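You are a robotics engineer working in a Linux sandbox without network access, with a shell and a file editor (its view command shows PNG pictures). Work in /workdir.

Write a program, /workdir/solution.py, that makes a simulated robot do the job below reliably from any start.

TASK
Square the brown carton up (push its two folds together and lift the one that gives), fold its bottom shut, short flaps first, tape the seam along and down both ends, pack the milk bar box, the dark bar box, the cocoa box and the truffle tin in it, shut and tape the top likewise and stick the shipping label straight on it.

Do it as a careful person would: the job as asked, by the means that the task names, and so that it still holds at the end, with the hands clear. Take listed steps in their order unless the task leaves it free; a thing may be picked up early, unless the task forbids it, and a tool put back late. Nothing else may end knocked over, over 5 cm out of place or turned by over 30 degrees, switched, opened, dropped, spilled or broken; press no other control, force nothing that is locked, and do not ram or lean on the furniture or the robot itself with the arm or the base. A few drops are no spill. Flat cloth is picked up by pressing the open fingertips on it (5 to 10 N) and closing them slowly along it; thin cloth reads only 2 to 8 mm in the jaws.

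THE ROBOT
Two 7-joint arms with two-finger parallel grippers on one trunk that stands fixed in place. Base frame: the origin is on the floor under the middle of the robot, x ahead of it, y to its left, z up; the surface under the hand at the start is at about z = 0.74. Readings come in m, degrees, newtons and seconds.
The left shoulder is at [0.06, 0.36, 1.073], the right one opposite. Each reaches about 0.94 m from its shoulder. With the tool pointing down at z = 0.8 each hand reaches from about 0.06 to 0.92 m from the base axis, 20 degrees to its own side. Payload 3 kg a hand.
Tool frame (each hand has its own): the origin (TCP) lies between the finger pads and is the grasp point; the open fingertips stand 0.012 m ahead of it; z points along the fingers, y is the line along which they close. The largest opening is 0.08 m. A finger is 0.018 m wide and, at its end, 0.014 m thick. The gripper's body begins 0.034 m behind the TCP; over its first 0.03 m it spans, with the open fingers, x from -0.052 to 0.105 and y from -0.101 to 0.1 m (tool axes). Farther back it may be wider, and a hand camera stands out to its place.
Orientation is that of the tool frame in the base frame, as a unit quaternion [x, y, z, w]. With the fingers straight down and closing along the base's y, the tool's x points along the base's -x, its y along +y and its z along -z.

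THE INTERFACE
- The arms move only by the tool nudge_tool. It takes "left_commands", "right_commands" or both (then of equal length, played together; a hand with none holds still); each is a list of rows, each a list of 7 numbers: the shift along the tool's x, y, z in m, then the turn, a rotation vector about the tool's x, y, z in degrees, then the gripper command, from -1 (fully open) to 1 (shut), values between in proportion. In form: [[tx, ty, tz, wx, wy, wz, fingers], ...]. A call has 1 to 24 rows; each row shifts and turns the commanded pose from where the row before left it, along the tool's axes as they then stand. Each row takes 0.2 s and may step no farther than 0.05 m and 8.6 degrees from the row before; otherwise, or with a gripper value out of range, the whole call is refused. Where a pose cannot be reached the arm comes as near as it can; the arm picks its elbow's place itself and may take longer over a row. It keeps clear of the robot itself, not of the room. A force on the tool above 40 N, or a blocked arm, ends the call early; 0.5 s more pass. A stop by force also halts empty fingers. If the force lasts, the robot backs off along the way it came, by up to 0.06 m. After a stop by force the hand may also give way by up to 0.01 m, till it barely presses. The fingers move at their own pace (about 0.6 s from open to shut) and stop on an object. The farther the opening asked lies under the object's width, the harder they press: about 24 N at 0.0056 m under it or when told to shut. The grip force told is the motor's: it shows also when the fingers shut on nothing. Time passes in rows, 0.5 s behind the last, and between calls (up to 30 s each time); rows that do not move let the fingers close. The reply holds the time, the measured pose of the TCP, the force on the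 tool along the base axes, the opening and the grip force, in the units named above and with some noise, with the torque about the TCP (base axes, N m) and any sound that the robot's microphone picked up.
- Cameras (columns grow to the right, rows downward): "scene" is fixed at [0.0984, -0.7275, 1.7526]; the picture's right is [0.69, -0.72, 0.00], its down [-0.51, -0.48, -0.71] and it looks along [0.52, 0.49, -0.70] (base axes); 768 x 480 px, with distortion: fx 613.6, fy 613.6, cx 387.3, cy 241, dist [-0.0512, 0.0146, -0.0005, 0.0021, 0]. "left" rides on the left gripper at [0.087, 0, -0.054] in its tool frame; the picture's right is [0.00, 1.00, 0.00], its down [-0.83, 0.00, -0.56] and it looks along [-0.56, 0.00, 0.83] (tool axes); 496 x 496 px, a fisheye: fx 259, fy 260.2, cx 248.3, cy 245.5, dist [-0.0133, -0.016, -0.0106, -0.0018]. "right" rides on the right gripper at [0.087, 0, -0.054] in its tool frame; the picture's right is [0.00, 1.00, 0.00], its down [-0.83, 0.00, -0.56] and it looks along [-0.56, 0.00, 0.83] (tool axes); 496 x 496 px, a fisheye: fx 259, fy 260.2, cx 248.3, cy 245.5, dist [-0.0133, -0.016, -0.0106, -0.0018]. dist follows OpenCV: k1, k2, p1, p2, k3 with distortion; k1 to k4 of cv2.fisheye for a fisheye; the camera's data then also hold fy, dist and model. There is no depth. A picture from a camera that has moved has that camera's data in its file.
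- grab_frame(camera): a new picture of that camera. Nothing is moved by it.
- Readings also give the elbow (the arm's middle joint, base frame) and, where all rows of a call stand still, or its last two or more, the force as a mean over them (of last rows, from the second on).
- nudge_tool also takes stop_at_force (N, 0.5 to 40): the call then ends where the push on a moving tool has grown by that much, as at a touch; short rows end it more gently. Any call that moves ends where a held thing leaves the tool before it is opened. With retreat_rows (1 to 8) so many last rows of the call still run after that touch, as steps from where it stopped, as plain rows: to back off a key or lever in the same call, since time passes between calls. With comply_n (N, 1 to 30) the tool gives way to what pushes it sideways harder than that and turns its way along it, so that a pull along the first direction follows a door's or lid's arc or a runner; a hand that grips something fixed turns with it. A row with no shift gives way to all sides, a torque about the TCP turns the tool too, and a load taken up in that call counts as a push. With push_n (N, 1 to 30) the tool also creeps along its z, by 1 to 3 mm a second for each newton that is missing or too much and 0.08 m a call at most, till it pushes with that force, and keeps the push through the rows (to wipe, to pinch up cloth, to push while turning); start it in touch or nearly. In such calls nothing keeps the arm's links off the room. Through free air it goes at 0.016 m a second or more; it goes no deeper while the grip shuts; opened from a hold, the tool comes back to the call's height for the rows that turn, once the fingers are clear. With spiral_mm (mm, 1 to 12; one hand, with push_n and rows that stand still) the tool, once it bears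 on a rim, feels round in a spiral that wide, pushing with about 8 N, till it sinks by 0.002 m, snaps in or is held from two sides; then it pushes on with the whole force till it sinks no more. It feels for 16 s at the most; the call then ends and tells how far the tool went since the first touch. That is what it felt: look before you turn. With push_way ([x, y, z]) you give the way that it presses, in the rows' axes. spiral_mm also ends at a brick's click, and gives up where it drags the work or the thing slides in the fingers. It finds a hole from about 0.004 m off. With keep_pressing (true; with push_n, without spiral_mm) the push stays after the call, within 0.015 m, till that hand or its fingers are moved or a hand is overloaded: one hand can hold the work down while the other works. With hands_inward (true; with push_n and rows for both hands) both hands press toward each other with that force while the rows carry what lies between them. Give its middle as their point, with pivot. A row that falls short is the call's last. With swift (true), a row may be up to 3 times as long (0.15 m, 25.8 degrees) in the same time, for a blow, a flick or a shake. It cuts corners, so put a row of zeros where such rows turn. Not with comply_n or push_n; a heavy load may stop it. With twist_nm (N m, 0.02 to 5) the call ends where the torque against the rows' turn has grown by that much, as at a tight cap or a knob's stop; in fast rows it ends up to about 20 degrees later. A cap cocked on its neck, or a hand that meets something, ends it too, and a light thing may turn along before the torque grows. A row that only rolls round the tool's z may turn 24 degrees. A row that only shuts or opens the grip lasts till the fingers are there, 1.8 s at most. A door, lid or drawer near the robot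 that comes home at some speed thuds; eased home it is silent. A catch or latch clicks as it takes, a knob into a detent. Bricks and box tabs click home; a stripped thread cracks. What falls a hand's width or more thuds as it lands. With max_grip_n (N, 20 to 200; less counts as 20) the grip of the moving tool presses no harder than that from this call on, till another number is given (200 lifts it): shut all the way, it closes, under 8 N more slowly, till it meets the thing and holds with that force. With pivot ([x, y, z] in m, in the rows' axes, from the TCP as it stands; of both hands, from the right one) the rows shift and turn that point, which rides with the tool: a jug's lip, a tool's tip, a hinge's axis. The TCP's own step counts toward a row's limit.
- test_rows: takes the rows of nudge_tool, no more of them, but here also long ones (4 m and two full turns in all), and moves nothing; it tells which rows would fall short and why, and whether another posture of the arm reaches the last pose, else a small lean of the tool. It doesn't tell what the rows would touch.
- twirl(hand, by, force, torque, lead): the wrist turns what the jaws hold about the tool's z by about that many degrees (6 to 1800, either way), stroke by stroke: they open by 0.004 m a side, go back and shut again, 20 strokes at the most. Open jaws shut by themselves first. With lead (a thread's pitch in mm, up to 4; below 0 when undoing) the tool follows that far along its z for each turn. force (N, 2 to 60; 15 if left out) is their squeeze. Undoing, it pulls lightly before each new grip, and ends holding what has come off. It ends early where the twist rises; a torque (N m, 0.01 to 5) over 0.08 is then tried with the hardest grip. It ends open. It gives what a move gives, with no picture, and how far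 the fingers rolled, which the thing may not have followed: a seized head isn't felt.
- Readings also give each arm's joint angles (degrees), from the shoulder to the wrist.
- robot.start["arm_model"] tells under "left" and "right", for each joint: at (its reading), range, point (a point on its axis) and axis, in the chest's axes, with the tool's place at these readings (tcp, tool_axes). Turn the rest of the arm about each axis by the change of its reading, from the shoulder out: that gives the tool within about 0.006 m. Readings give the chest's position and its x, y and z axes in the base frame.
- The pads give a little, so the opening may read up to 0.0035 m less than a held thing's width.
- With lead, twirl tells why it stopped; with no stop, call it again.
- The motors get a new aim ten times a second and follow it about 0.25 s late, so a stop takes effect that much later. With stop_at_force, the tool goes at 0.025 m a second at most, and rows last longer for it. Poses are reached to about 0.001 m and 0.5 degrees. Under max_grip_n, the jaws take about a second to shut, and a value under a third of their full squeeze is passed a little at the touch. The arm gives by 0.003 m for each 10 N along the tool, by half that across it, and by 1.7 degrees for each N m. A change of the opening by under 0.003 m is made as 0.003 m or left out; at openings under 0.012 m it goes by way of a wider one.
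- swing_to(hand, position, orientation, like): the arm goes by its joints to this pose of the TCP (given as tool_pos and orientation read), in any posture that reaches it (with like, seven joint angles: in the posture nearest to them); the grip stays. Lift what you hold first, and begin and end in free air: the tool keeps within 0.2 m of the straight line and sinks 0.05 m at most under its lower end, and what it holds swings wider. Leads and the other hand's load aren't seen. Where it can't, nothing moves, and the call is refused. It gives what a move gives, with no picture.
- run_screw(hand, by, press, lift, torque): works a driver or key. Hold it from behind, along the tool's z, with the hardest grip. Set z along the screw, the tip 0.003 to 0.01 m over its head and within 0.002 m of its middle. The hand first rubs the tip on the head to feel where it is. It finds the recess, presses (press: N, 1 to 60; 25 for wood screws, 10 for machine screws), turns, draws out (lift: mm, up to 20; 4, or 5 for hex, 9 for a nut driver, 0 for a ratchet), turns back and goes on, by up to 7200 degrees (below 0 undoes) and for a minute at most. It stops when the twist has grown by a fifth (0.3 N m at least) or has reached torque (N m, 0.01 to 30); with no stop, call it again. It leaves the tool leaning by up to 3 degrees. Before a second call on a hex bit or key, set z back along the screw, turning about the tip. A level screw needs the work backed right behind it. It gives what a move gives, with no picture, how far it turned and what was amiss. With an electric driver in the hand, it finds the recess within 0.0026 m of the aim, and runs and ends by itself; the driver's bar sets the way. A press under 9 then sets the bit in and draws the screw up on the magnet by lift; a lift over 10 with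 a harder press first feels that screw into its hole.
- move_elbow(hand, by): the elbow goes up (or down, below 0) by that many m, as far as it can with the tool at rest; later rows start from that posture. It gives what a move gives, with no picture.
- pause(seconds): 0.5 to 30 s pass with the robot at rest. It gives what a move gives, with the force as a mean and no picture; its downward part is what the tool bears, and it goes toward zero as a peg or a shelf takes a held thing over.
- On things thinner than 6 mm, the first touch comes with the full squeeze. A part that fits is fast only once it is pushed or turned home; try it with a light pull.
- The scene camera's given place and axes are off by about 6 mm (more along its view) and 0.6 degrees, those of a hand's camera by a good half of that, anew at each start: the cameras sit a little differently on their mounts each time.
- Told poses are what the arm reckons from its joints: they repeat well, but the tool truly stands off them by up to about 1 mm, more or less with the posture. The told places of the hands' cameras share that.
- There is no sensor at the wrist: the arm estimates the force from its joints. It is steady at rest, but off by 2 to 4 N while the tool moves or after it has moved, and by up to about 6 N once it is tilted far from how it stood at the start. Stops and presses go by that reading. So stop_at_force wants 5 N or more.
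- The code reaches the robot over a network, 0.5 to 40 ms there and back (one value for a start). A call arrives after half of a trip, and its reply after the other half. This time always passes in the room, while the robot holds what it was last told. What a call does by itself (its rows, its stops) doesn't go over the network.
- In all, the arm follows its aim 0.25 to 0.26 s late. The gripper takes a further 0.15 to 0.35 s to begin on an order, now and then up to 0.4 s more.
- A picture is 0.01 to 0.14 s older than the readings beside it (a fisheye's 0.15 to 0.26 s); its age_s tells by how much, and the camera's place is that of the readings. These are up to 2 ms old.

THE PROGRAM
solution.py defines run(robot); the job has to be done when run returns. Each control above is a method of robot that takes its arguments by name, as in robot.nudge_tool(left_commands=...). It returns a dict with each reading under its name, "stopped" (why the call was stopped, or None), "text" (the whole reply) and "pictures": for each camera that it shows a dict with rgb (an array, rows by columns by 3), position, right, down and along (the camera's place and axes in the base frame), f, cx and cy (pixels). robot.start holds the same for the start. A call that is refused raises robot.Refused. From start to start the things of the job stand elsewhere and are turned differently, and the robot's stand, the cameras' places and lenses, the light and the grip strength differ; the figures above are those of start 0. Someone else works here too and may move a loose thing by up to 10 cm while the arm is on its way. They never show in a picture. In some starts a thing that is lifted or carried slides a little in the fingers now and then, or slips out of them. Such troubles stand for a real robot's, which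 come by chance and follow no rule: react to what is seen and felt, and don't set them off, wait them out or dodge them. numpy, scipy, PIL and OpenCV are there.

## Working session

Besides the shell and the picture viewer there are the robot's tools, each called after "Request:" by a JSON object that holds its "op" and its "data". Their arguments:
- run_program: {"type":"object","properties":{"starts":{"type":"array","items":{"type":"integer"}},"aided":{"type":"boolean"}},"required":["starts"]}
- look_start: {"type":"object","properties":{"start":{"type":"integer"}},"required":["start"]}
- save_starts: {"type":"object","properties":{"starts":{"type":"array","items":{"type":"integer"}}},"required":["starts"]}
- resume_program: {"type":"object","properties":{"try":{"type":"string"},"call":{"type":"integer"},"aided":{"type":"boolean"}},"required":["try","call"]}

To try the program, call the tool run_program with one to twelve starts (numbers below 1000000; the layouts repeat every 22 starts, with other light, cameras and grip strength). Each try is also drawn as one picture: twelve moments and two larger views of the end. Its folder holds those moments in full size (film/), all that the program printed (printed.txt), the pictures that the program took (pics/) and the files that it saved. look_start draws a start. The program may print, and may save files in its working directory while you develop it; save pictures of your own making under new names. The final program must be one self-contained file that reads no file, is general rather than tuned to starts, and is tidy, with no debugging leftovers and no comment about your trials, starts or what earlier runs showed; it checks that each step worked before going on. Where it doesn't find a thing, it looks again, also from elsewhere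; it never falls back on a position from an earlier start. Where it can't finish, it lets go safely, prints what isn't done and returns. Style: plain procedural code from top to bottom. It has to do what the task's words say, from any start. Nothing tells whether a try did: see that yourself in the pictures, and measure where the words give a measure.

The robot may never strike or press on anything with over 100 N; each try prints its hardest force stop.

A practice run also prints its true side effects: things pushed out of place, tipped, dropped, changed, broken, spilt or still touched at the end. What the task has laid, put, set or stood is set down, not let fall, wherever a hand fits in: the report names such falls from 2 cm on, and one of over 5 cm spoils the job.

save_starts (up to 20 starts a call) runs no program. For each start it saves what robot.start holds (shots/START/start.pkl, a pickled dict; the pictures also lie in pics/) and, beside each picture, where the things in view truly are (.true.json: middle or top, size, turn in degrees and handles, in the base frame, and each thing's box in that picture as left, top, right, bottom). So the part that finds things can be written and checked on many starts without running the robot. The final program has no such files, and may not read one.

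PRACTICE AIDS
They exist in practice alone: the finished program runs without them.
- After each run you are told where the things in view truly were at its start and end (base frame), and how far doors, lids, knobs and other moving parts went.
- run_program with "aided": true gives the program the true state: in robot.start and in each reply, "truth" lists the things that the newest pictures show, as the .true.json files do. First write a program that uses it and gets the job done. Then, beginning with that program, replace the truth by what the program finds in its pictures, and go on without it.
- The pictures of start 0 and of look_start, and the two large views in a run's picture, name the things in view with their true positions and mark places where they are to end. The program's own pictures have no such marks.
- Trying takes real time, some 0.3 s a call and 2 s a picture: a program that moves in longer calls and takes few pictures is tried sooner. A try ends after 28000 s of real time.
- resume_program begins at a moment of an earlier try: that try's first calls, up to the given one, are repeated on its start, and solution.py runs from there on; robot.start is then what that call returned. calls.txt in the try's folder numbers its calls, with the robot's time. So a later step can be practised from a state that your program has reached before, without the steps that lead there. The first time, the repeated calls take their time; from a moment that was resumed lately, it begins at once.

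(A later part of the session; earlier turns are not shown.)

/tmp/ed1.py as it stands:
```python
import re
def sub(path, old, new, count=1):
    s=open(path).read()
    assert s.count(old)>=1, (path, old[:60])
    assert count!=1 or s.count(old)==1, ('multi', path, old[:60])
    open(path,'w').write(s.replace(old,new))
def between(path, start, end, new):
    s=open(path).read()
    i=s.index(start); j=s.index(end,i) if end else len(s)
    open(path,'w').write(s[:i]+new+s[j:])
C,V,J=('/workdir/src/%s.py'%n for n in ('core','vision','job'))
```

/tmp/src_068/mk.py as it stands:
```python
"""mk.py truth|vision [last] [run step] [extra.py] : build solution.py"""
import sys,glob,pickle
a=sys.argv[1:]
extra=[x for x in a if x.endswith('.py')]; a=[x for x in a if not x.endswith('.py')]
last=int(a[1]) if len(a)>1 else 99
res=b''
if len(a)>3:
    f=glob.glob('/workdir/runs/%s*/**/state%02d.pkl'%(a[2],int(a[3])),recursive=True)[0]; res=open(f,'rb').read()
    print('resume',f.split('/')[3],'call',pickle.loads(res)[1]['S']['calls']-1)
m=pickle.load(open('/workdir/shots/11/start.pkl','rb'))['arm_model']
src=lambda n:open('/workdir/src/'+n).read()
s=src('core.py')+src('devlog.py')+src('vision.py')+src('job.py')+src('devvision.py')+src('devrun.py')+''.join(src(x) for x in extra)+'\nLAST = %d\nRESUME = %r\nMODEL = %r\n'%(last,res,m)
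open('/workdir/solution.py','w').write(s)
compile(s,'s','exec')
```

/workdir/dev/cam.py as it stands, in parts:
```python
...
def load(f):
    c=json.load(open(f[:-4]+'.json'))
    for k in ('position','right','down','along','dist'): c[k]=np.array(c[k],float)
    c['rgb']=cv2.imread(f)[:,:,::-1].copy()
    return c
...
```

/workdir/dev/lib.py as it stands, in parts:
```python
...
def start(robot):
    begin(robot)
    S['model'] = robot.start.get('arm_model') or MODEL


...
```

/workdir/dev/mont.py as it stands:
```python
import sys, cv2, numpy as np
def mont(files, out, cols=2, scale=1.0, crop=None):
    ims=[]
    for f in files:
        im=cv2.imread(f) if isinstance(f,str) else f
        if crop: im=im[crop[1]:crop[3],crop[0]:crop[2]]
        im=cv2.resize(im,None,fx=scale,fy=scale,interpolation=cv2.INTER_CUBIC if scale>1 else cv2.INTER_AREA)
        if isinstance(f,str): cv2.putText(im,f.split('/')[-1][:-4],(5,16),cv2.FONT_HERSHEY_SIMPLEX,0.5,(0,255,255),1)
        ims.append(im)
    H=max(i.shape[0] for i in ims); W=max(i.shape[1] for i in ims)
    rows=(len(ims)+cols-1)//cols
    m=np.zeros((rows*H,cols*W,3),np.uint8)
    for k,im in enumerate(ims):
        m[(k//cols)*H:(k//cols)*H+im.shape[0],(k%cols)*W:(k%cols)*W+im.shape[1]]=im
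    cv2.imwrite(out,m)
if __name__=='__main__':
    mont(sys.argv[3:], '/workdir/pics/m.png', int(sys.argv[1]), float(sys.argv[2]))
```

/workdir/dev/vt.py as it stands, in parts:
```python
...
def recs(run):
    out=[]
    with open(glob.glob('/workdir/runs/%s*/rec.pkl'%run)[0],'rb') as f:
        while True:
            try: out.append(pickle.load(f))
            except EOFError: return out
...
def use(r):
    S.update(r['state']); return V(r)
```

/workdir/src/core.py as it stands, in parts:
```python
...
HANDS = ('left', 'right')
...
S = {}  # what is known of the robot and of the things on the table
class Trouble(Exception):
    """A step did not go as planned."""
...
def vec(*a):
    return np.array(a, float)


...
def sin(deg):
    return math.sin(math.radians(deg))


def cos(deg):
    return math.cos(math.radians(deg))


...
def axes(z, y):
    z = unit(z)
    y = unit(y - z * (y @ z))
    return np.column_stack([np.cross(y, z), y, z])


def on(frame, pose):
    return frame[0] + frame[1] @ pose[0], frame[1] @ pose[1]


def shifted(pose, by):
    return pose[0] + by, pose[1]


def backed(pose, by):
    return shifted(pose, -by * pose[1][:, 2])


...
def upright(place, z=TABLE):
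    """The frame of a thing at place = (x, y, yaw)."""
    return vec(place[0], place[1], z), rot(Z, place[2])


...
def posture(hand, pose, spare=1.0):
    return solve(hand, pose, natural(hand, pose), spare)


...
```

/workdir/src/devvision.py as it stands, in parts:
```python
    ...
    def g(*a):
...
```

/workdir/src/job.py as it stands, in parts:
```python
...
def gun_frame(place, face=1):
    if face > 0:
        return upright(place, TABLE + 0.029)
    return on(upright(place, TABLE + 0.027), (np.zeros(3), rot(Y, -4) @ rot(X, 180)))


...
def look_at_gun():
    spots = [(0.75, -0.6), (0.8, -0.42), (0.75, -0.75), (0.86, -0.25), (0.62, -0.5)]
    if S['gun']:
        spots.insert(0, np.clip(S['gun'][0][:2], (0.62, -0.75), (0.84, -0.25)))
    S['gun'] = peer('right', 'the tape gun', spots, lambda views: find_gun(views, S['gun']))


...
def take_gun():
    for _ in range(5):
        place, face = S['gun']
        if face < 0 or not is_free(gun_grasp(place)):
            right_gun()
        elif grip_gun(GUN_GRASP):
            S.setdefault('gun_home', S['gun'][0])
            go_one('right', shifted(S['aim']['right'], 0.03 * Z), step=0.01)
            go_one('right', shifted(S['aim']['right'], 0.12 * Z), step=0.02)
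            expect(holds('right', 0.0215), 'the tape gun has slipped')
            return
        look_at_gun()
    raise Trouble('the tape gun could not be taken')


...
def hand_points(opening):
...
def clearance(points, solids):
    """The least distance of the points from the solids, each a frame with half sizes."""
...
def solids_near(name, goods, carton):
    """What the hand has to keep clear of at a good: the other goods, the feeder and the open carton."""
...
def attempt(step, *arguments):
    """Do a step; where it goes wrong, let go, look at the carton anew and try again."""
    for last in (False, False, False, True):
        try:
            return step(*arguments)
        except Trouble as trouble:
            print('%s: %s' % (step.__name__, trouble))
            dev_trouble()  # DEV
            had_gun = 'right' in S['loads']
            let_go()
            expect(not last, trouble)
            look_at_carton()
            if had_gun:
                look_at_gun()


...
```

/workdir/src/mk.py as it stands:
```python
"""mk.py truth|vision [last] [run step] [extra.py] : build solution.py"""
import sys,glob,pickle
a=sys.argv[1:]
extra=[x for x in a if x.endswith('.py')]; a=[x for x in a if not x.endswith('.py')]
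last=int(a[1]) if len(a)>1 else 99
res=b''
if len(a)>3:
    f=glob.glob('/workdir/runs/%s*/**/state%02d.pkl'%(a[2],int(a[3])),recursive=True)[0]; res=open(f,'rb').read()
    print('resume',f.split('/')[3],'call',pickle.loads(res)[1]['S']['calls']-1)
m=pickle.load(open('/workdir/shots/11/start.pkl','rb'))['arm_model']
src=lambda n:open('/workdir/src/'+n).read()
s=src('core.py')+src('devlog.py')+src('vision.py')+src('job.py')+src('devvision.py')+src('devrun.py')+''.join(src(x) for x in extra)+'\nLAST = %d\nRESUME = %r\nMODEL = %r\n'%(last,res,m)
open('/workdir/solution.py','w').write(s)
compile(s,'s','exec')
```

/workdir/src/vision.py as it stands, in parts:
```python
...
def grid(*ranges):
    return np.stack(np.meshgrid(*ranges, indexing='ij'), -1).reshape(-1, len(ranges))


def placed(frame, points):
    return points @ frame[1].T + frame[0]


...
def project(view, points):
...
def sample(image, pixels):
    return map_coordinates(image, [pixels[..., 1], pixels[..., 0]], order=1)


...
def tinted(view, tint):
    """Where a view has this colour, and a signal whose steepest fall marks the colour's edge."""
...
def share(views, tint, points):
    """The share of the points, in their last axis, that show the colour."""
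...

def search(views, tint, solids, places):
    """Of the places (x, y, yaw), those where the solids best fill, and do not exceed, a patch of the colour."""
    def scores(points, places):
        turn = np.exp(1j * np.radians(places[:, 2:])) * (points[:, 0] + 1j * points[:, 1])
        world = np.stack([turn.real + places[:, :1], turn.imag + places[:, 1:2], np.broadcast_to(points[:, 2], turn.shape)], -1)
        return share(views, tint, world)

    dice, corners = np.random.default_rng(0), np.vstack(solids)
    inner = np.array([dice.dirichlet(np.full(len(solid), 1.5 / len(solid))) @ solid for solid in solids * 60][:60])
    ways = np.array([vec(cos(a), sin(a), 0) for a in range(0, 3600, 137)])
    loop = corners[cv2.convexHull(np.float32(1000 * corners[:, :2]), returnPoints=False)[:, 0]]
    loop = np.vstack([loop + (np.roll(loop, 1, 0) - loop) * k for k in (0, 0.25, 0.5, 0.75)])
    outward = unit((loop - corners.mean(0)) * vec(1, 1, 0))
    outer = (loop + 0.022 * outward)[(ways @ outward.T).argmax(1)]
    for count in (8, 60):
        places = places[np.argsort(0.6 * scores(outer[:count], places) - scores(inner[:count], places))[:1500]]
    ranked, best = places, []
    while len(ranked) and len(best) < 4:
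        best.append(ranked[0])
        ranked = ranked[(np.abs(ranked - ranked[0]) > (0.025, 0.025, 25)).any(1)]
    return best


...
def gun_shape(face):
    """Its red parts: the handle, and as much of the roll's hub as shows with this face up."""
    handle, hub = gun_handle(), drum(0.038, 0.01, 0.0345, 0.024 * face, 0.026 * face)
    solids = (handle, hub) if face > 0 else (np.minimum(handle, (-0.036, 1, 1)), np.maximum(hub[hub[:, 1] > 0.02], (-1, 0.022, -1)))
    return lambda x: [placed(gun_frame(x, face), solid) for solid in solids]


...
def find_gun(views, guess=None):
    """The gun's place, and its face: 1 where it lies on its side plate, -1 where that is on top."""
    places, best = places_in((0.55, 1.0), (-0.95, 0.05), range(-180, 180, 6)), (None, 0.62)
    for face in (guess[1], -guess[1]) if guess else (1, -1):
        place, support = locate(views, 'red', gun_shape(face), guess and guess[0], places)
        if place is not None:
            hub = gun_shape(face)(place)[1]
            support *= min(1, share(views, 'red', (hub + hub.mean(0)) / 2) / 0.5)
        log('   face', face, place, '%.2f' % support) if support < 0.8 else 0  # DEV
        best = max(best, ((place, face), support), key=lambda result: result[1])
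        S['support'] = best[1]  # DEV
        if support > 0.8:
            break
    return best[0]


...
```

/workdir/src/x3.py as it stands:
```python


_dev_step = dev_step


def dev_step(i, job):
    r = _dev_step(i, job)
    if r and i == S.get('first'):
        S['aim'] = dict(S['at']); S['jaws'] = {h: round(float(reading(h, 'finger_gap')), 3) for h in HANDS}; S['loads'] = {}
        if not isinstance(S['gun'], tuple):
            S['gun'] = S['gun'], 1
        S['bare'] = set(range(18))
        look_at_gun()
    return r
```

Request:
{"op": "resume_program", "data": {"try": "069_start4", "call": 563, "aided": true}}

```text
start 4: the program ran to its end; ended at 937 s after 39 calls; force stops 0; side effects: none; picture: runs/072_start4/film.png
truly, at the start (base frame, m): brown carton middle [0.692, -0.07, 0.742], turned -80.0 degrees; milk bar box middle [0.613, 0.117, 0.758], turned 86.0 degrees; brown carton inside top [0.648, -0.077, 0.818], turned -80.0 degrees; dark bar box middle [0.792, 0.14, 0.758], turned -97.0 degrees; cocoa box middle [0.827, 0.309, 0.758], turned -117.0 degrees; truffle tin middle [0.641, 0.265, 0.758], turned -91.0 degrees; shipping label middle [0.927, 0.165, 0.815], turned -89.0 degrees; brown carton back bottom flap middle [0.63, -0.233, 0.751], turned to 0.0 degrees (shut 90.0, open 0.0); brown carton back wall middle [0.718, -0.217, 0.751], turned to 178.0 degrees (shut 90.0, open 0.0); brown carton right bottom flap middle [0.64, -0.266, 0.744], turned to -0.0 degrees (shut 90.0, open 0.0); brown carton right wall middle [0.724, -0.252, 0.744], turned to 2.0 degrees (shut 90.0, open 0.0); brown carton back top flap middle [0.805, -0.202, 0.751], turned to 0.0 degrees (shut 90.0, open 0.0); brown carton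 front bottom flap middle [0.604, -0.085, 0.742], turned to 0.0 degrees (shut 90.0, open 0.0); brown carton right top flap middle [0.807, -0.237, 0.744], turned to -0.0 degrees (shut 90.0, open 0.0); brown carton left bottom flap middle [0.602, -0.05, 0.748], turned to 0.0 degrees (shut 90.0, open 0.0); brown carton left wall middle [0.686, -0.035, 0.748], turned to 2.0 degrees (shut 90.0, open 0.0)
truly, at the end (base frame, m): brown carton middle [0.661, -0.271, 0.792], turned 161.0 degrees; milk bar box middle [0.732, -0.23, 0.765], turned -110.0 degrees; truffle tin middle [0.682, -0.204, 0.798], turned 99.0 degrees; shipping label middle [0.927, 0.165, 0.815], turned -89.0 degrees; brown carton front top flap middle [0.671, -0.242, 0.866], turned to 52.9 degrees (shut 90.0, open 0.0); brown carton right top flap middle [0.614, -0.174, 0.84], turned to 88.3 degrees (shut 90.0, open 0.0); brown carton back top flap middle [0.697, -0.153, 0.866], turned to 52.8 degrees (shut 90.0, open 0.0); brown carton right wall middle [0.578, -0.162, 0.792], turned to 88.4 degrees (shut 90.0, open 0.0); brown carton back wall middle [0.706, -0.124, 0.792], turned to 91.6 degrees (shut 90.0, open 0.0); brown carton left top flap middle [0.754, -0.222, 0.84], turned to 88.3 degrees (shut 90.0, open 0.0); brown carton left wall middle [0.79, -0.233, 0.792], turned to 88.4 degrees (shut 90.0, open 0.0)
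truly, parts that move: brown carton back bottom flap turns from 90 (shut) to 0 (open) degrees: 0 at the start, -61.9 to 90.3 on the way, 90 at the end; brown carton back wall turns from 90 (shut) to 0 (open) degrees: 178 at the start, 45.1 to 178 on the way, 91.6 at the end; brown carton right bottom flap turns from 90 (shut) to 0 (open) degrees: -0 at the start, -0 to 129.8 on the way, 89.7 at the end; brown carton right wall turns from 90 (shut) to 0 (open) degrees: 2 at the start, 2 to 134.9 on the way, 88.4 at the end; brown carton back top flap turns from 90 (shut) to 0 (open) degrees: 0 at the start, -61.6 to 90.2 on the way, 52.8 at the end; brown carton front bottom flap turns from 90 (shut) to 0 (open) degrees: 0 at the start, -61.6 to 90.3 on the way, 90 at the end; brown carton right top flap turns from 90 (shut) to 0 (open) degrees: -0 at the start, -89.7 to 124 on the way, 88.3 at the end; brown carton left bottom flap turns from 90 (shut) to 0 (open) degrees: 0 at the start, 0 to 122.2 on the way, 89.7 at the end
tape_seam: the tape gun lies where it cannot be taken
tape_seam: the tape gun lies where it cannot be taken
tape_seam: the tape gun lies where it cannot be taken
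tape_seam: the tape gun lies where it cannot be taken
Stopped, since the tape gun lies where it cannot be taken. Not done: taping the top, sticking the label on.
```

```bash
cd /workdir && head -40 runs/072_start4/log.txt | cut -c1-260
```

```text
#521 === step 16 taping the top t=908
#525    face 1 [  0.81   -0.1   111.146] 0.00
#525    face -1 [  0.864  -0.211 -66.965] 0.55
#525 gun NOT SEEN q0.62
#528    face 1 None 0.00
#528    face -1 [  0.849  -0.302 132.615] 0.69
#528 gun (0.849 -0.302 133) e(34.8 325.7 -47.4) q0.69 face -1
#528 TROUBLE right_gun:1084 < take_gun:1099 < tape_seam:1164 < attempt:1656 the tape gun lies where it cannot be taken
#528 dp[ 0.3 -0.2  0.1] dr[0. 0. 0.] F[1 0 0] g79.6/0 [ 25   8  16 105  -2  58  -2] dp[ 0.  -0.5  0.3] dr[0. 0. 0.] F[ 1  1 -2] g80.0/0 [-31  29  15  80 -11  82 -15]
#529 KB=90 KT=53 FB=90 FT=53 LT=88 LW=88 RB=90 RT=88 {'brown': ([0.661, -0.271, 0.792], 161.0, 90), 'milk ': ([0.732, -0.23, 0.765], -110.0, 0), 'dark ': ([0.625, -0.193, 0.765], 71.0, 0), 'cocoa': ([0.683, -0.207, 0.761], 72.0, 0), 'truff': ([0.682, -0.204, 0
#538 box (0.684 -0.196 -19) e(0.0 1.2 0.2) q0.91 a92 [85 80 54 53] true a88 [88, 88, 53, 53]
#538 TROUBLE right_gun:1084 < take_gun:1099 < tape_seam:1164 < attempt:1656 the tape gun lies where it cannot be taken
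#538 dp[0.4 0.8 0. ] dr[-0.1  0.  -0. ] F[ 0 -1  0] g79.6/0 [ 25   9  16 105  -2  58  -2] dp[ 0.1 -0.2  0.2] dr[ 0.   0.3 -0.1] F[ 1  0 -1] g80.0/0 [-24 -17  22 133  14  58 -54]
#539 KB=90 KT=53 FB=90 FT=53 LT=88 LW=88 RT=88 {'brown': ([0.661, -0.271, 0.792], 161.0, 90), 'milk ': ([0.732, -0.23, 0.765], -110.0, 0), 'dark ': ([0.625, -0.193, 0.765], 71.0, 0), 'cocoa': ([0.683, -0.207, 0.761], 72.0, 0), 'truff': ([0.682, -0.204, 0.798],
#548 box (0.683 -0.196 -19) e(-0.1 1.2 0.3) q0.91 a92 [85 80 54 53] true a88 [88, 88, 53, 53]
#548 TROUBLE right_gun:1084 < take_gun:1099 < tape_seam:1164 < attempt:1656 the tape gun lies where it cannot be taken
#548 dp[ 0.  -0.2  0.1] dr[-0.3 -0.  -0. ] F[ 1  1 -1] g79.6/0 [ 24   8  16 105  -1  57  -3] dp[0.  0.  0.1] dr[ 0.1 -0.1  0.1] F[ 0  0 -2] g80.0/0 [-25 -17  24 133  15  58 -54]
#549 KT=53 FT=53 LT=88 LW=88 RT=88 {'brown': ([0.661, -0.271, 0.792], 161.0, 90), 'milk ': ([0.732, -0.23, 0.765], -110.0, 0), 'dark ': ([0.625, -0.193, 0.765], 71.0, 0), 'cocoa': ([0.683, -0.207, 0.761], 72.0, 0), 'truff': ([0.682, -0.204, 0.798], 99.0, 0), '
#558 box (0.683 -0.196 -19) e(-0.0 1.3 0.3) q0.91 a92 [85 80 54 53] true a88 [88, 88, 53, 53]
#558 TROUBLE right_gun:1084 < take_gun:1099 < tape_seam:1164 < attempt:1656 the tape gun lies where it cannot be taken
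#558 dp[-0.2 -0.1  0.1] dr[-0.2 -0.2  0.1] F[0 0 0] g79.6/0 [ 24   8  16 105  -2  58  -2] dp[ 0.  -0.1  0.1] dr[ 0.  -0.1  0.1] F[ 1  0 -2] g80.0/0 [-24 -17  22 133  15  58 -54]
#559 KT=53 FT=53 LT=88 LW=88 RT=88 {'brown': ([0.661, -0.271, 0.792], 161.0, 90), 'milk ': ([0.732, -0.23, 0.765], -110.0, 0), 'dark ': ([0.625, -0.193, 0.765], 71.0, 0), 'cocoa': ([0.683, -0.207, 0.761], 72.0, 0), 'truff': ([0.682, -0.204, 0.798], 99.0, 0), '
```

```bash
cd /workdir && cat > /tmp/e.py <<'E'
exec(open('/tmp/ed1.py').read())
sub(V,'''            hub = gun_shape(face)(place)[1]
            support *= min(1, share(views, 'red', (hub + hub.mean(0)) / 2) / 0.5)
''','''            support *= min(0.8, *[filled(views, 'red', solid) for solid in gun_shape(face)(place)]) / 0.8
''')
sub(V,'def search(','''def filled(views, tint, solid):
    """How much of a solid shows the colour, in the view that has most of it."""
    return max(sample(tinted(view, tint)[0], project(view, 0.7 * solid + 0.3 * solid.mean(0))).mean() for view in views)


def search(''')
sub(J,'''    for _ in range(5):
        place, face = S['gun']
        if face < 0''','''    for _ in range(5):
        look_at_gun()
        place, face = S['gun']
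        if face < 0''')
sub(J,'''            return
        look_at_gun()
    raise Trouble('the tape gun could not be taken')''','''            return
    raise Trouble('the tape gun could not be taken')''')
sub(J,"            had_gun = 'right' in S['loads']\n","")
sub(J,'''            if had_gun:
                look_at_gun()
''','')
E
python3 /tmp/e.py; sed -i '/look_at_gun()/d' src/x3.py; cat > /tmp/t32.py <<'E'
exec(open('/workdir/dev/vt.py').read())
ims=[]
for run in sys.argv[1:]:
    for r in recs(run):
        if r['hand']=='right' and r['jaws']>0.03 and r['tool'][0][2]>0.95 and r['phase'] in (0,1,6,16) and 'red tape gun' in r['truth']:
            t=r['truth']['red tape gun']; v=use(r); o=[]
            log=lambda *a:o.append(a[-1])
            t0=time.time(); g=find_gun([v],None)
            tr=vec(*t['centre'][:2],t['yaw'])
            e=g and ((g[0]-tr)*vec(1e3,1e3,1)).round(1)
            if r['phase'] or g: print(run,r['call'],t['tilt'],o,'%.2f'%S['support'],g and (e,g[1]),'%.1fs'%(time.time()-t0))
E
python3 /tmp/t32.py 072 071 069_start2 069_start5 069_start7
```

```text
072 525 0 ['0.00', '0.00'] 0.62 None 0.8s
072 528 0 ['0.00', '0.00'] 0.62 None 0.8s
072 538 0 ['0.00', '0.00'] 0.62 None 0.8s
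072 548 0 ['0.00', '0.00'] 0.62 None 0.8s
072 558 0 ['0.00', '0.00'] 0.62 None 0.9s
071 557 176 ['0.00'] 0.93 (array([-1. , -0.6, -1.1]), -1) 1.1s
071 580 0 [] 0.97 (array([-3.5,  0.3, -0.1]), 1) 0.4s
071 651 0 [] 0.97 (array([-2.7, -0.6,  0.3]), 1) 0.4s
071 659 0 ['0.00', '0.00'] 0.62 None 0.7s
069_start2 7 0 [] 0.88 (array([-4.6, -1.6,  0.3]), 1) 0.3s
069_start2 10 0 [] 0.90 (array([-1.9,  1.4,  0.3]), 1) 0.4s
069_start2 13 0 [] 0.87 (array([-1.2, -0.6,  0.3]), 1) 0.3s
069_start2 46 0 ['0.00', '0.00'] 0.62 None 0.7s
069_start2 54 0 [] 1.00 (array([-0.6,  1.9,  0.2]), 1) 0.3s
069_start2 232 0 ['0.00', '0.00'] 0.62 None 0.7s
069_start2 240 0 [] 1.00 (array([-0.8,  1.6,  0.1]), 1) 0.3s
069_start2 546 0 ['0.00', '0.00'] 0.62 None 0.7s
069_start2 554 0 [] 1.00 (array([-0.4,  2. ,  1. ]), 1) 0.3s
069_start2 564 0 [] 1.00 (array([-0.7,  2.1,  1. ]), 1) 0.3s
069_start2 631 0 ['0.00', '0.00'] 0.62 None 0.7s
069_start2 639 0 [] 1.00 (array([-0.4,  1.3,  0.8]), 1) 0.3s
069_start5 7 0 [] 0.98 (array([-3.3,  3. ,  0.1]), 1) 0.3s
069_start5 13 0 [] 0.97 (array([-6.9,  0.8,  0.2]), 1) 0.3s
069_start5 61 0 ['0.00', '0.00'] 0.62 None 0.7s
069_start5 243 0 [] 0.97 (array([-1.5, -0.4,  0.6]), 1) 0.3s
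069_start5 251 0 ['0.00', '0.00'] 0.62 None 0.7s
069_start5 552 0 [] 0.96 (array([-1.9,  0.4,  0.8]), 1) 0.3s
069_start5 560 0 ['0.00', '0.00'] 0.62 None 0.7s
069_start7 4 0 [] 0.88 (array([ 0.5, -1.3,  0. ]), 1) 0.4s
069_start7 7 0 [] 0.86 (array([-1.4, -4.2,  0.2]), 1) 0.4s
069_start7 10 0 [] 0.88 (array([ 0.5,  3.3, -0.1]), 1) 0.3s
069_start7 13 0 [] 0.88 (array([ 3. , -1.1,  0. ]), 1) 0.3s
069_start7 64 0 [] 0.93 (array([-1.3,  0.9,  0.5]), 1) 0.3s
069_start7 72 0 [] 1.00 (array([-1.1,  2.5,  0.6]), 1) 0.4s
069_start7 252 0 ['0.00', '0.00'] 0.62 None 0.7s
069_start7 260 0 [] 0.98 (array([-1.1,  2.6,  0.6]), 1) 0.3s
069_start7 560 0 ['0.00', '0.00'] 0.62 None 0.7s
069_start7 569 0 [] 1.00 (array([-1. ,  1.3,  0.4]), 1) 0.3s
```

```bash
cd /workdir && python3 src/mk.py vision 17 069_start4 16 x3.py
```

```text
resume 069_start4 call 521
```

Request:
{"op": "resume_program", "data": {"try": "069_start4", "call": 563, "aided": true}}

```text
start 4: the program ran to its end; ended at 972 s after 60 calls; force stops 0; side effects: none; picture: runs/073_start4/film.png
truly, at the start (base frame, m): brown carton middle [0.692, -0.07, 0.742], turned -80.0 degrees; milk bar box middle [0.613, 0.117, 0.758], turned 86.0 degrees; brown carton inside top [0.648, -0.077, 0.818], turned -80.0 degrees; dark bar box middle [0.792, 0.14, 0.758], turned -97.0 degrees; cocoa box middle [0.827, 0.309, 0.758], turned -117.0 degrees; truffle tin middle [0.641, 0.265, 0.758], turned -91.0 degrees; shipping label middle [0.927, 0.165, 0.815], turned -89.0 degrees; brown carton back bottom flap middle [0.63, -0.233, 0.751], turned to 0.0 degrees (shut 90.0, open 0.0); brown carton back wall middle [0.718, -0.217, 0.751], turned to 178.0 degrees (shut 90.0, open 0.0); brown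 carton right bottom flap middle [0.64, -0.266, 0.744], turned to -0.0 degrees (shut 90.0, open 0.0); brown carton right wall middle [0.724, -0.252, 0.744], turned to 2.0 degrees (shut 90.0, open 0.0); brown carton back top flap middle [0.805, -0.202, 0.751], turned to 0.0 degrees (shut 90.0, open 0.0); brown carton front bottom flap middle [0.604, -0.085, 0.742], turned to 0.0 degrees (shut 90.0, open 0.0); brown carton right top flap middle [0.807, -0.237, 0.744], turned to -0.0 degrees (shut 90.0, open 0.0); brown carton left bottom flap middle [0.602, -0.05, 0.748], turned to 0.0 degrees (shut 90.0, open 0.0); brown carton left wall middle [0.686, -0.035, 0.748], turned to 2.0 degrees (shut 90.0, open 0.0)
truly, at the end (base frame, m): brown carton middle [0.661, -0.271, 0.792], turned 161.0 degrees; milk bar box middle [0.732, -0.23, 0.765], turned -110.0 degrees; dark bar box middle [0.625, -0.193, 0.765], turned 71.0 degrees; cocoa box middle [0.683, -0.207, 0.761], turned 72.0 degrees; truffle tin middle [0.682, -0.204, 0.798], turned 99.0 degrees; shipping label middle [0.927, 0.165, 0.815], turned -89.0 degrees; brown carton front top flap middle [0.671, -0.242, 0.866], turned to 52.9 degrees (shut 90.0, open 0.0); brown carton left top flap middle [0.754, -0.222, 0.84], turned to 88.3 degrees (shut 90.0, open 0.0); brown carton back top flap middle [0.697, -0.153, 0.866], turned to 52.8 degrees (shut 90.0, open 0.0); brown carton left wall middle [0.79, -0.233, 0.792], turned to 88.4 degrees (shut 90.0, open 0.0); brown carton right top flap middle [0.614, -0.174, 0.84], turned to 88.3 degrees (shut 90.0, open 0.0); brown carton back wall middle [0.706, -0.124, 0.792], turned to 91.6 degrees (shut 90.0, open 0.0); red tape gun middle [0.861, -0.214, 0.767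], turned -66.0 degrees; brown carton back bottom flap middle [0.694, -0.161, 0.742], turned to 90.0 degrees (shut 90.0, open 0.0); brown carton right wall middle [0.578, -0.162, 0.792], turned to 88.4 degrees (shut 90.0, open 0.0); brown carton right bottom flap middle [0.614, -0.174, 0.745], turned to 89.7 degrees (shut 90.0, open 0.0)
truly, parts that move: brown carton back bottom flap turns from 90 (shut) to 0 (open) degrees: 0 at the start, 0 to 90 on the way, 90 at the end; brown carton back wall turns from 90 (shut) to 0 (open) degrees: 178 at the start, 91.6 to 178 on the way, 91.6 at the end; brown carton right bottom flap turns from 90 (shut) to 0 (open) degrees: -0 at the start, -0 to 89.7 on the way, 89.7 at the end; brown carton right wall turns from 90 (shut) to 0 (open) degrees: 2 at the start, 2 to 88.4 on the way, 88.4 at the end; brown carton back top flap turns from 90 (shut) to 0 (open) degrees: 0 at the start, 0 to 52.8 on the way, 52.8 at the end; brown carton front bottom flap turns from 90 (shut) to 0 (open) degrees: 0 at the start, 0 to 90 on the way, 90 at the end; brown carton right top flap turns from 90 (shut) to 0 (open) degrees: -0 at the start, -0 to 88.3 on the way, 88.3 at the end; brown carton left bottom flap turns from 90 (shut) to 0 (open) degrees: 0 at the start, 0 to 0 on the way, 0 at the end
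tape_seam: the tape gun lies where it cannot be taken
tape_seam: the tape gun lies where it cannot be taken
tape_seam: the tape gun lies where it cannot be taken
tape_seam: the tape gun lies where it cannot be taken
Stopped, since the tape gun lies where it cannot be taken. Not done: taping the top, sticking the label on.
```

```bash
cd /workdir && head -40 runs/073_start4/log.txt | cut -c1-220
```

```text
#521 === step 16 taping the top t=908
#525    face 1 [  0.809  -0.099 110.786] 0.00
#525    face -1 [  0.863  -0.21  -66.824] 0.00
#525 gun NOT SEEN q0.62
#528    face 1 [  0.897  -0.267 134.394] 0.00
#528    face -1 [   0.852   -0.304 -223.689] 0.00
#528 gun NOT SEEN q0.62
#528 MOVED red tape gun [0.814, -0.628, 0.769] 0.0 [0.861, -0.214, 0.767] -66.0
#531    face 1 None 0.00
#531    face -1 [  0.862  -0.211 -66.893] 0.15
#531 gun NOT SEEN q0.62
#534    face 1 None 0.00
#534    face -1 [ 0.899  0.008 75.602] 0.00
#534 gun NOT SEEN q0.62
#537    face 1 None 0.00
#537    face -1 [  0.862  -0.213 -66.907] 0.78
#537 gun (0.862 -0.213 -67) e(1.0 1.4 -0.9) q0.78 face -1
#537 TROUBLE right_gun:1088 < take_gun:1104 < tape_seam:1168 < attempt:1660 the tape gun lies where it cannot be taken
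#537 dp[0.  0.1 0. ] dr[0. 0. 0.] F[0 0 1] g79.6/0 [ 25   8  16 105  -2  58  -2] dp[-0.1  0.1 -0.1] dr[0. 0. 0.] F[0 3 0] g80.0/0 [  0  51  18  44 -11  97  12]
#538 KB=90 KT=53 FB=90 FT=53 LT=88 LW=88 RB=90 RT=88 {'brown': ([0.661, -0.271, 0.792], 161.0, 90), 'milk ': ([0.732, -0.23, 0.765], -110.0, 0), 'truff': ([0.682, -0.204, 0.798], 99.0, 0), 'dark ': ([0.625, -0.193, 0.765
#547 box (0.683 -0.196 -19) e(-0.4 1.2 0.2) q0.92 a92 [85 80 54 53] true a88 [88, 88, 53, 53]
#551    face -1 [  0.862  -0.213 -66.972] 0.76
#551    face 1 None 0.00
#551 gun (0.862 -0.213 -67) e(0.5 1.3 -1.0) q0.76 face -1
#551 TROUBLE right_gun:1088 < take_gun:1104 < tape_seam:1168 < attempt:1660 the tape gun lies where it cannot be taken
#551 dp[0.  0.4 0.2] dr[-0.  -0.1  0. ] F[0 0 0] g79.6/0 [ 25   9  16 105  -2  57  -3] dp[-0.1  0.   0. ] dr[0. 0. 0.] F[ 0  2 -1] g80.0/0 [ -2  44  19  56 -10  92  13]
#552 KB=90 KT=53 FT=53 LT=88 LW=88 RB=90 RT=88 {'brown': ([0.661, -0.271, 0.792], 161.0, 90), 'milk ': ([0.732, -0.23, 0.765], -110.0, 0), 'truff': ([0.682, -0.204, 0.798], 99.0, 0), 'dark ': ([0.625, -0.193, 0.765], 71.
#561 box (0.683 -0.196 -19) e(-0.1 1.3 0.3) q0.92 a92 [85 80 54 53] true a88 [88, 88, 53, 53]
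#565    face -1 [  0.862  -0.212 -66.895] 0.77
#565    face 1 None 0.00
#565 gun (0.862 -0.212 -67) e(0.5 2.0 -0.9) q0.77 face -1
#565 TROUBLE right_gun:1088 < take_gun:1104 < tape_seam:1168 < attempt:1660 the tape gun lies where it cannot be taken
#565 dp[ 0.  -0.1 -0.4] dr[-0.2 -0.1 -0. ] F[2 0 0] g79.6/0 [ 25   8  16 105  -2  57  -2] dp[-0.1  0.1  0.3] dr[ 0.  -0.1  0.1] F[ 0  2 -1] g80.0/0 [ -3  44  20  56 -11  92  13]
#566 KB=90 KT=53 FT=53 LT=88 LW=88 RB=90 RT=88 {'brown': ([0.661, -0.271, 0.792], 161.0, 90), 'milk ': ([0.732, -0.23, 0.765], -110.0, 0), 'truff': ([0.682, -0.204, 0.798], 99.0, 0), 'dark ': ([0.625, -0.193, 0.765], 71.
#575 box (0.683 -0.196 -19) e(-0.1 1.6 0.3) q0.92 a92 [85 80 54 53] true a88 [88, 88, 53, 53]
#579    face -1 [  0.862  -0.213 -66.87 ] 0.77
#579    face 1 None 0.00
#579 gun (0.862 -0.213 -67) e(0.8 0.9 -0.9) q0.77 face -1
#579 TROUBLE right_gun:1088 < take_gun:1104 < tape_seam:1168 < attempt:1660 the tape gun lies where it cannot be taken
#579 dp[-0.1 -0.1  0.2] dr[-0.2 -0.2 -0. ] F[1 0 0] g79.6/0 [ 24   8  16 105  -2  57  -2] dp[ 0.  -0.3  0.5] dr[ 0.1 -0.1 -0. ] F[ 1  0 -1] g80.0/0 [ -2  44  19  56 -10  92  13]
```

```bash
cd /workdir && cat > /tmp/t33.py <<'E'
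exec(open('/workdir/dev/vt.py').read())
st=pickle.load(open('/workdir/shots/4/start.pkl','rb'))
S['model'] = {hand: {key: np.array(value) for key, value in st['arm_model'][hand].items()} for hand in HANDS}; S['chest']=vec(*st['chest position'])
r=recs('073')[-1]; S.update(r['state'])
print(S['gun'],S['box'],S['label'])
place,face=S['gun']
def grasp(way, pitch): return vec(-0.138, -0.016, 0.002 * face), axes(vec(sin(pitch), 0, -face * cos(pitch)), way * Y)
for pitch,way in grid((0,25,45,-25),(face,-face)):
    pose=on(gun_frame(place,face),grasp(way,pitch)); points=placed(pose,hand_points(0.05))
    carton=[(upright(S['box']['place']), vec(0.12, 0.085, 0.112))]
    print(pitch,way,pose[0],'%.3f %.3f'%(clearance(points,carton),clearance(points,solids_near(None,{},None))),[posture('right',p,0.4) is not None for p in (pose,backed(pose,0.12),shifted(pose,0.3*Z))])
E
python3 /tmp/t33.py
```

```text
(array([  0.862,  -0.212, -66.895]), -1) {'place': array([  0.683,  -0.196, -18.735]), 'a': np.float64(91.9155578639825), 'floored': True, 'flaps': array([84.709, 79.789, 54.147, 52.583])} [0.926 0.166 1.073]
0 -1 [ 0.822 -0.079  0.759] -0.010 0.122 [False, False, False]
0 1 [ 0.822 -0.079  0.759] -0.010 0.122 [False, False, False]
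25 -1 [ 0.822 -0.079  0.759] 0.002 0.087 [False, False, False]
25 1 [ 0.822 -0.079  0.759] 0.002 0.087 [False, False, False]
45 -1 [ 0.822 -0.079  0.759] 0.012 0.064 [False, False, False]
45 1 [ 0.822 -0.079  0.759] 0.012 0.064 [False, False, False]
-25 -1 [ 0.822 -0.079  0.759] -0.029 0.139 [False, False, False]
-25 1 [ 0.822 -0.079  0.759] -0.029 0.139 [False, False, False]
```

```bash
cd /workdir && python3 src/mk.py vision && cat > /workdir/dev/sumry.sh <<'E'
#!/bin/bash
# summary of a batch: sumry.sh 074
for d in $(ls -d /workdir/runs/$1_* | sort -t t -k3 -n); do echo "-- $(basename $d): $(grep '=== step' $d/log.txt | tail -1)"; grep -h "TROUBLE\|>>\|MOVED\|NOT SEEN\|missed" $d/log.txt | grep -v "heard: snap$" | cut -c1-${2:-200} | head -${3:-8}; done
E
chmod +x dev/sumry.sh
```

```text
(no output)
```

Request:
{"op": "run_program", "data": {"starts": [1,3,4,6,11,12,13,15,16,17,18,19], "aided": true}}

```text
start 1: the program ran to its end; ended at 1107 s after 647 calls; force stops 0; side effects: none; picture: runs/074_start1/film.png
truly, at the start (base frame, m): brown carton middle [0.734, -0.224, 0.742], turned -109.0 degrees; milk bar box middle [0.628, 0.01, 0.758], turned 97.0 degrees; brown carton inside top [0.691, -0.209, 0.818], turned -109.0 degrees; dark bar box middle [0.613, 0.116, 0.758], turned 171.0 degrees; cocoa box middle [0.632, 0.203, 0.758], turned -17.0 degrees; truffle tin middle [0.75, 0.242, 0.758], turned -70.0 degrees; shipping label middle [0.832, 0.075, 0.815], turned -92.0 degrees; brown carton front bottom flap middle [0.65, -0.194, 0.742], turned to 0.0 degrees (shut 90.0, open 0.0); brown carton left bottom flap middle [0.665, -0.163, 0.748], turned to 0.0 degrees (shut 90.0, open 0.0); brown carton back bottom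 flap middle [0.6, -0.336, 0.751], turned to 0.0 degrees (shut 90.0, open 0.0); brown carton right bottom flap middle [0.592, -0.37, 0.744], turned to -0.0 degrees (shut 90.0, open 0.0); brown carton left wall middle [0.745, -0.191, 0.748], turned to 2.0 degrees (shut 90.0, open 0.0); brown carton back wall middle [0.684, -0.365, 0.751], turned to 178.0 degrees (shut 90.0, open 0.0); brown carton right wall middle [0.672, -0.399, 0.744], turned to 2.0 degrees (shut 90.0, open 0.0); brown carton left top flap middle [0.825, -0.219, 0.748], turned to 0.0 degrees (shut 90.0, open 0.0); brown carton front top flap middle [0.817, -0.253, 0.742], turned to 0.0 degrees (shut 90.0, open 0.0)
truly, at the end (base frame, m): brown carton middle [0.663, -0.272, 0.792], turned 161.0 degrees; shipping label middle [0.693, -0.163, 0.845], turned -109.0 degrees; brown carton front top flap middle [0.675, -0.236, 0.843], turned to 90.2 degrees (shut 90.0, open 0.0); brown carton right top flap middle [0.617, -0.174, 0.839], turned to 89.9 degrees (shut 90.0, open 0.0); brown carton back top flap middle [0.697, -0.162, 0.843], turned to 90.2 degrees (shut 90.0, open 0.0); brown carton left top flap middle [0.756, -0.223, 0.839], turned to 89.9 degrees (shut 90.0, open 0.0); brown carton right wall middle [0.58, -0.163, 0.792], turned to 88.7 degrees (shut 90.0, open 0.0); brown carton back wall middle [0.71, -0.126, 0.792], turned to 91.3 degrees (shut 90.0, open 0.0); brown carton left wall middle [0.792, -0.235, 0.792], turned to 88.7 degrees (shut 90.0, open 0.0)
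truly, parts that move: brown carton front bottom flap turns from 90 (shut) to 0 (open) degrees: 0 at the start, -61.7 to 90.3 on the way, 90 at the end; brown carton left bottom flap turns from 90 (shut) to 0 (open) degrees: 0 at the start, 0 to 124.5 on the way, 89.7 at the end; brown carton back bottom flap turns from 90 (shut) to 0 (open) degrees: 0 at the start, -62.1 to 90.3 on the way, 90 at the end; brown carton right bottom flap turns from 90 (shut) to 0 (open) degrees: -0 at the start, -0 to 131.6 on the way, 89.7 at the end; brown carton left wall turns from 90 (shut) to 0 (open) degrees: 2 at the start, 2 to 134.9 on the way, 88.7 at the end; brown carton back wall turns from 90 (shut) to 0 (open) degrees: 178 at the start, 45.1 to 178 on the way, 91.3 at the end; brown carton right wall turns from 90 (shut) to 0 (open) degrees: 2 at the start, 2 to 134.9 on the way, 88.7 at the end; brown carton left top flap turns from 90 (shut) to 0 (open) degrees: 0 at the start, -88.4 to 131.7 on the way, 89.9 at the end
fold_long_flaps: a long flap stands up
The carton is packed, taped and labelled.

start 3: the program ran to its end; ended at 1090 s after 640 calls; force stops 0; side effects: none; picture: runs/074_start3/film.png
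truly, at the start (base frame, m): brown carton middle [0.738, -0.21, 0.742], turned -83.0 degrees; milk bar box middle [0.61, 0.017, 0.758], turned 29.0 degrees; brown carton inside top [0.694, -0.216, 0.818], turned -83.0 degrees; dark bar box middle [0.746, -0.005, 0.758], turned 20.0 degrees; cocoa box middle [0.723, 0.105, 0.758], turned -116.0 degrees; truffle tin middle [0.61, 0.19, 0.758], turned 12.0 degrees; shipping label middle [0.869, 0.136, 0.815], turned -94.0 degrees; brown carton left bottom flap middle [0.649, -0.186, 0.748], turned to 0.0 degrees (shut 90.0, open 0.0); brown carton front bottom flap middle [0.65, -0.222, 0.742], turned to 0.0 degrees (shut 90.0, open 0.0); brown carton left wall middle [0.734, -0.176, 0.748], turned to 2.0 degrees (shut 90.0, open 0.0); brown carton back bottom flap middle [0.669, -0.37, 0.751], turned to 0.0 degrees (shut 90.0, open 0.0); brown carton back wall middle [0.757, -0.359, 0.751], turned to 178.0 degrees (shut 90.0, open 0.0); brown carton right bottom flap middle [0.677, -0.405, 0.744], turned to -0.0 degrees (shut 90.0, open 0.0); brown carton left top flap middle [0.818, -0.165, 0.748], turned to 0.0 degrees (shut 90.0, open 0.0); brown carton right wall middle [0.762, -0.394, 0.744], turned to 2.0 degrees (shut 90.0, open 0.0); brown carton front top flap middle [0.826, -0.199, 0.742], turned to 0.0 degrees (shut 90.0, open 0.0)
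truly, at the end (base frame, m): brown carton middle [0.666, -0.272, 0.792], turned 162.0 degrees; shipping label middle [0.702, -0.163, 0.845], turned -108.0 degrees; brown carton front top flap middle [0.678, -0.235, 0.843], turned to 90.2 degrees (shut 90.0, open 0.0); brown carton right top flap middle [0.618, -0.173, 0.839], turned to 89.9 degrees (shut 90.0, open 0.0); brown carton back top flap middle [0.696, -0.16, 0.843], turned to 90.2 degrees (shut 90.0, open 0.0); brown carton left top flap middle [0.757, -0.223, 0.839], turned to 89.9 degrees (shut 90.0, open 0.0); brown carton right wall middle [0.581, -0.162, 0.792], turned to 87.5 degrees (shut 90.0, open 0.0); brown carton back wall middle [0.708, -0.124, 0.792], turned to 92.5 degrees (shut 90.0, open 0.0); brown carton left wall middle [0.793, -0.233, 0.792], turned to 87.5 degrees (shut 90.0, open 0.0)
truly, parts that move: brown carton left bottom flap turns from 90 (shut) to 0 (open) degrees: 0 at the start, 0 to 123.3 on the way, 89.7 at the end; brown carton front bottom flap turns from 90 (shut) to 0 (open) degrees: 0 at the start, -61.6 to 90.3 on the way, 90 at the end; brown carton left wall turns from 90 (shut) to 0 (open) degrees: 2 at the start, 2 to 134.8 on the way, 87.5 at the end; brown carton back bottom flap turns from 90 (shut) to 0 (open) degrees: 0 at the start, -62.2 to 90.3 on the way, 90 at the end; brown carton back wall turns from 90 (shut) to 0 (open) degrees: 178 at the start, 45.2 to 178 on the way, 92.5 at the end; brown carton right bottom flap turns from 90 (shut) to 0 (open) degrees: -0 at the start, -0 to 128.8 on the way, 89.7 at the end; brown carton left top flap turns from 90 (shut) to 0 (open) degrees: 0 at the start, -88.9 to 129.9 on the way, 89.9 at the end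; brown carton right wall turns from 90 (shut) to 0 (open) degrees: 2 at the start, 2 to 134.8 on the way, 87.5 at the end
The carton is packed, taped and labelled.

start 4: the program ran to its end; ended at 1189 s after 714 calls; force stops 0; side effects: none; picture: runs/074_start4/film.png
truly, at the start (base frame, m): brown carton middle [0.692, -0.07, 0.742], turned -80.0 degrees; milk bar box middle [0.613, 0.117, 0.758], turned 86.0 degrees; brown carton inside top [0.648, -0.077, 0.818], turned -80.0 degrees; dark bar box middle [0.792, 0.14, 0.758], turned -97.0 degrees; cocoa box middle [0.827, 0.309, 0.758], turned -117.0 degrees; truffle tin middle [0.641, 0.265, 0.758], turned -91.0 degrees; shipping label middle [0.927, 0.165, 0.815], turned -89.0 degrees; brown carton back bottom flap middle [0.63, -0.233, 0.751], turned to 0.0 degrees (shut 90.0, open 0.0); brown carton back wall middle [0.718, -0.217, 0.751], turned to 178.0 degrees (shut 90.0, open 0.0); brown carton right bottom flap middle [0.64, -0.266, 0.744], turned to -0.0 degrees (shut 90.0, open 0.0); brown carton right wall middle [0.724, -0.252, 0.744], turned to 2.0 degrees (shut 90.0, open 0.0); brown carton back top flap middle [0.805, -0.202, 0.751], turned to 0.0 degrees (shut 90.0, open 0.0); brown carton front bottom flap middle [0.604, -0.085, 0.742], turned to 0.0 degrees (shut 90.0, open 0.0); brown carton right top flap middle [0.807, -0.237, 0.744], turned to -0.0 degrees (shut 90.0, open 0.0); brown carton left bottom flap middle [0.602, -0.05, 0.748], turned to 0.0 degrees (shut 90.0, open 0.0); brown carton left wall middle [0.686, -0.035, 0.748], turned to 2.0 degrees (shut 90.0, open 0.0)
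truly, at the end (base frame, m): brown carton middle [0.665, -0.274, 0.792], turned 162.0 degrees; shipping label middle [0.699, -0.166, 0.845], turned -109.0 degrees; brown carton front top flap middle [0.676, -0.237, 0.843], turned to 90.1 degrees (shut 90.0, open 0.0); brown carton right top flap middle [0.617, -0.176, 0.839], turned to 89.8 degrees (shut 90.0, open 0.0); brown carton back top flap middle [0.696, -0.163, 0.843], turned to 90.2 degrees (shut 90.0, open 0.0); brown carton left top flap middle [0.756, -0.224, 0.839], turned to 89.8 degrees (shut 90.0, open 0.0); brown carton right wall middle [0.58, -0.165, 0.792], turned to 88.2 degrees (shut 90.0, open 0.0); brown carton back wall middle [0.708, -0.126, 0.792], turned to 91.8 degrees (shut 90.0, open 0.0); brown carton left wall middle [0.793, -0.235, 0.792], turned to 88.2 degrees (shut 90.0, open 0.0)
truly, parts that move: brown carton back bottom flap turns from 90 (shut) to 0 (open) degrees: 0 at the start, -62.3 to 90.3 on the way, 90 at the end; brown carton back wall turns from 90 (shut) to 0 (open) degrees: 178 at the start, 46.5 to 178 on the way, 91.8 at the end; brown carton right bottom flap turns from 90 (shut) to 0 (open) degrees: -0 at the start, -0 to 128.7 on the way, 89.7 at the end; brown carton right wall turns from 90 (shut) to 0 (open) degrees: 2 at the start, 2 to 133.5 on the way, 88.2 at the end; brown carton back top flap turns from 90 (shut) to 0 (open) degrees: 0 at the start, -61.5 to 90.3 on the way, 90.2 at the end; brown carton front bottom flap turns from 90 (shut) to 0 (open) degrees: 0 at the start, -61.7 to 90.3 on the way, 90 at the end; brown carton right top flap turns from 90 (shut) to 0 (open) degrees: -0 at the start, -89.2 to 125.7 on the way, 89.8 at the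 end; brown carton left bottom flap turns from 90 (shut) to 0 (open) degrees: 0 at the start, 0 to 122.7 on the way, 89.7 at the end
make_room: a move was stopped: stopped in row 6 (left hand): the held thing left the tool; the commanded pose is now the measured one
tape_seam: a move was stopped: stopped in row 4 (right hand): the held thing left the tool; the commanded pose is now the measured one
The carton is packed, taped and labelled.

start 6: the program ran to its end; ended at 1176 s after 715 calls; force stops 0; side effects: none; picture: runs/074_start6/film.png
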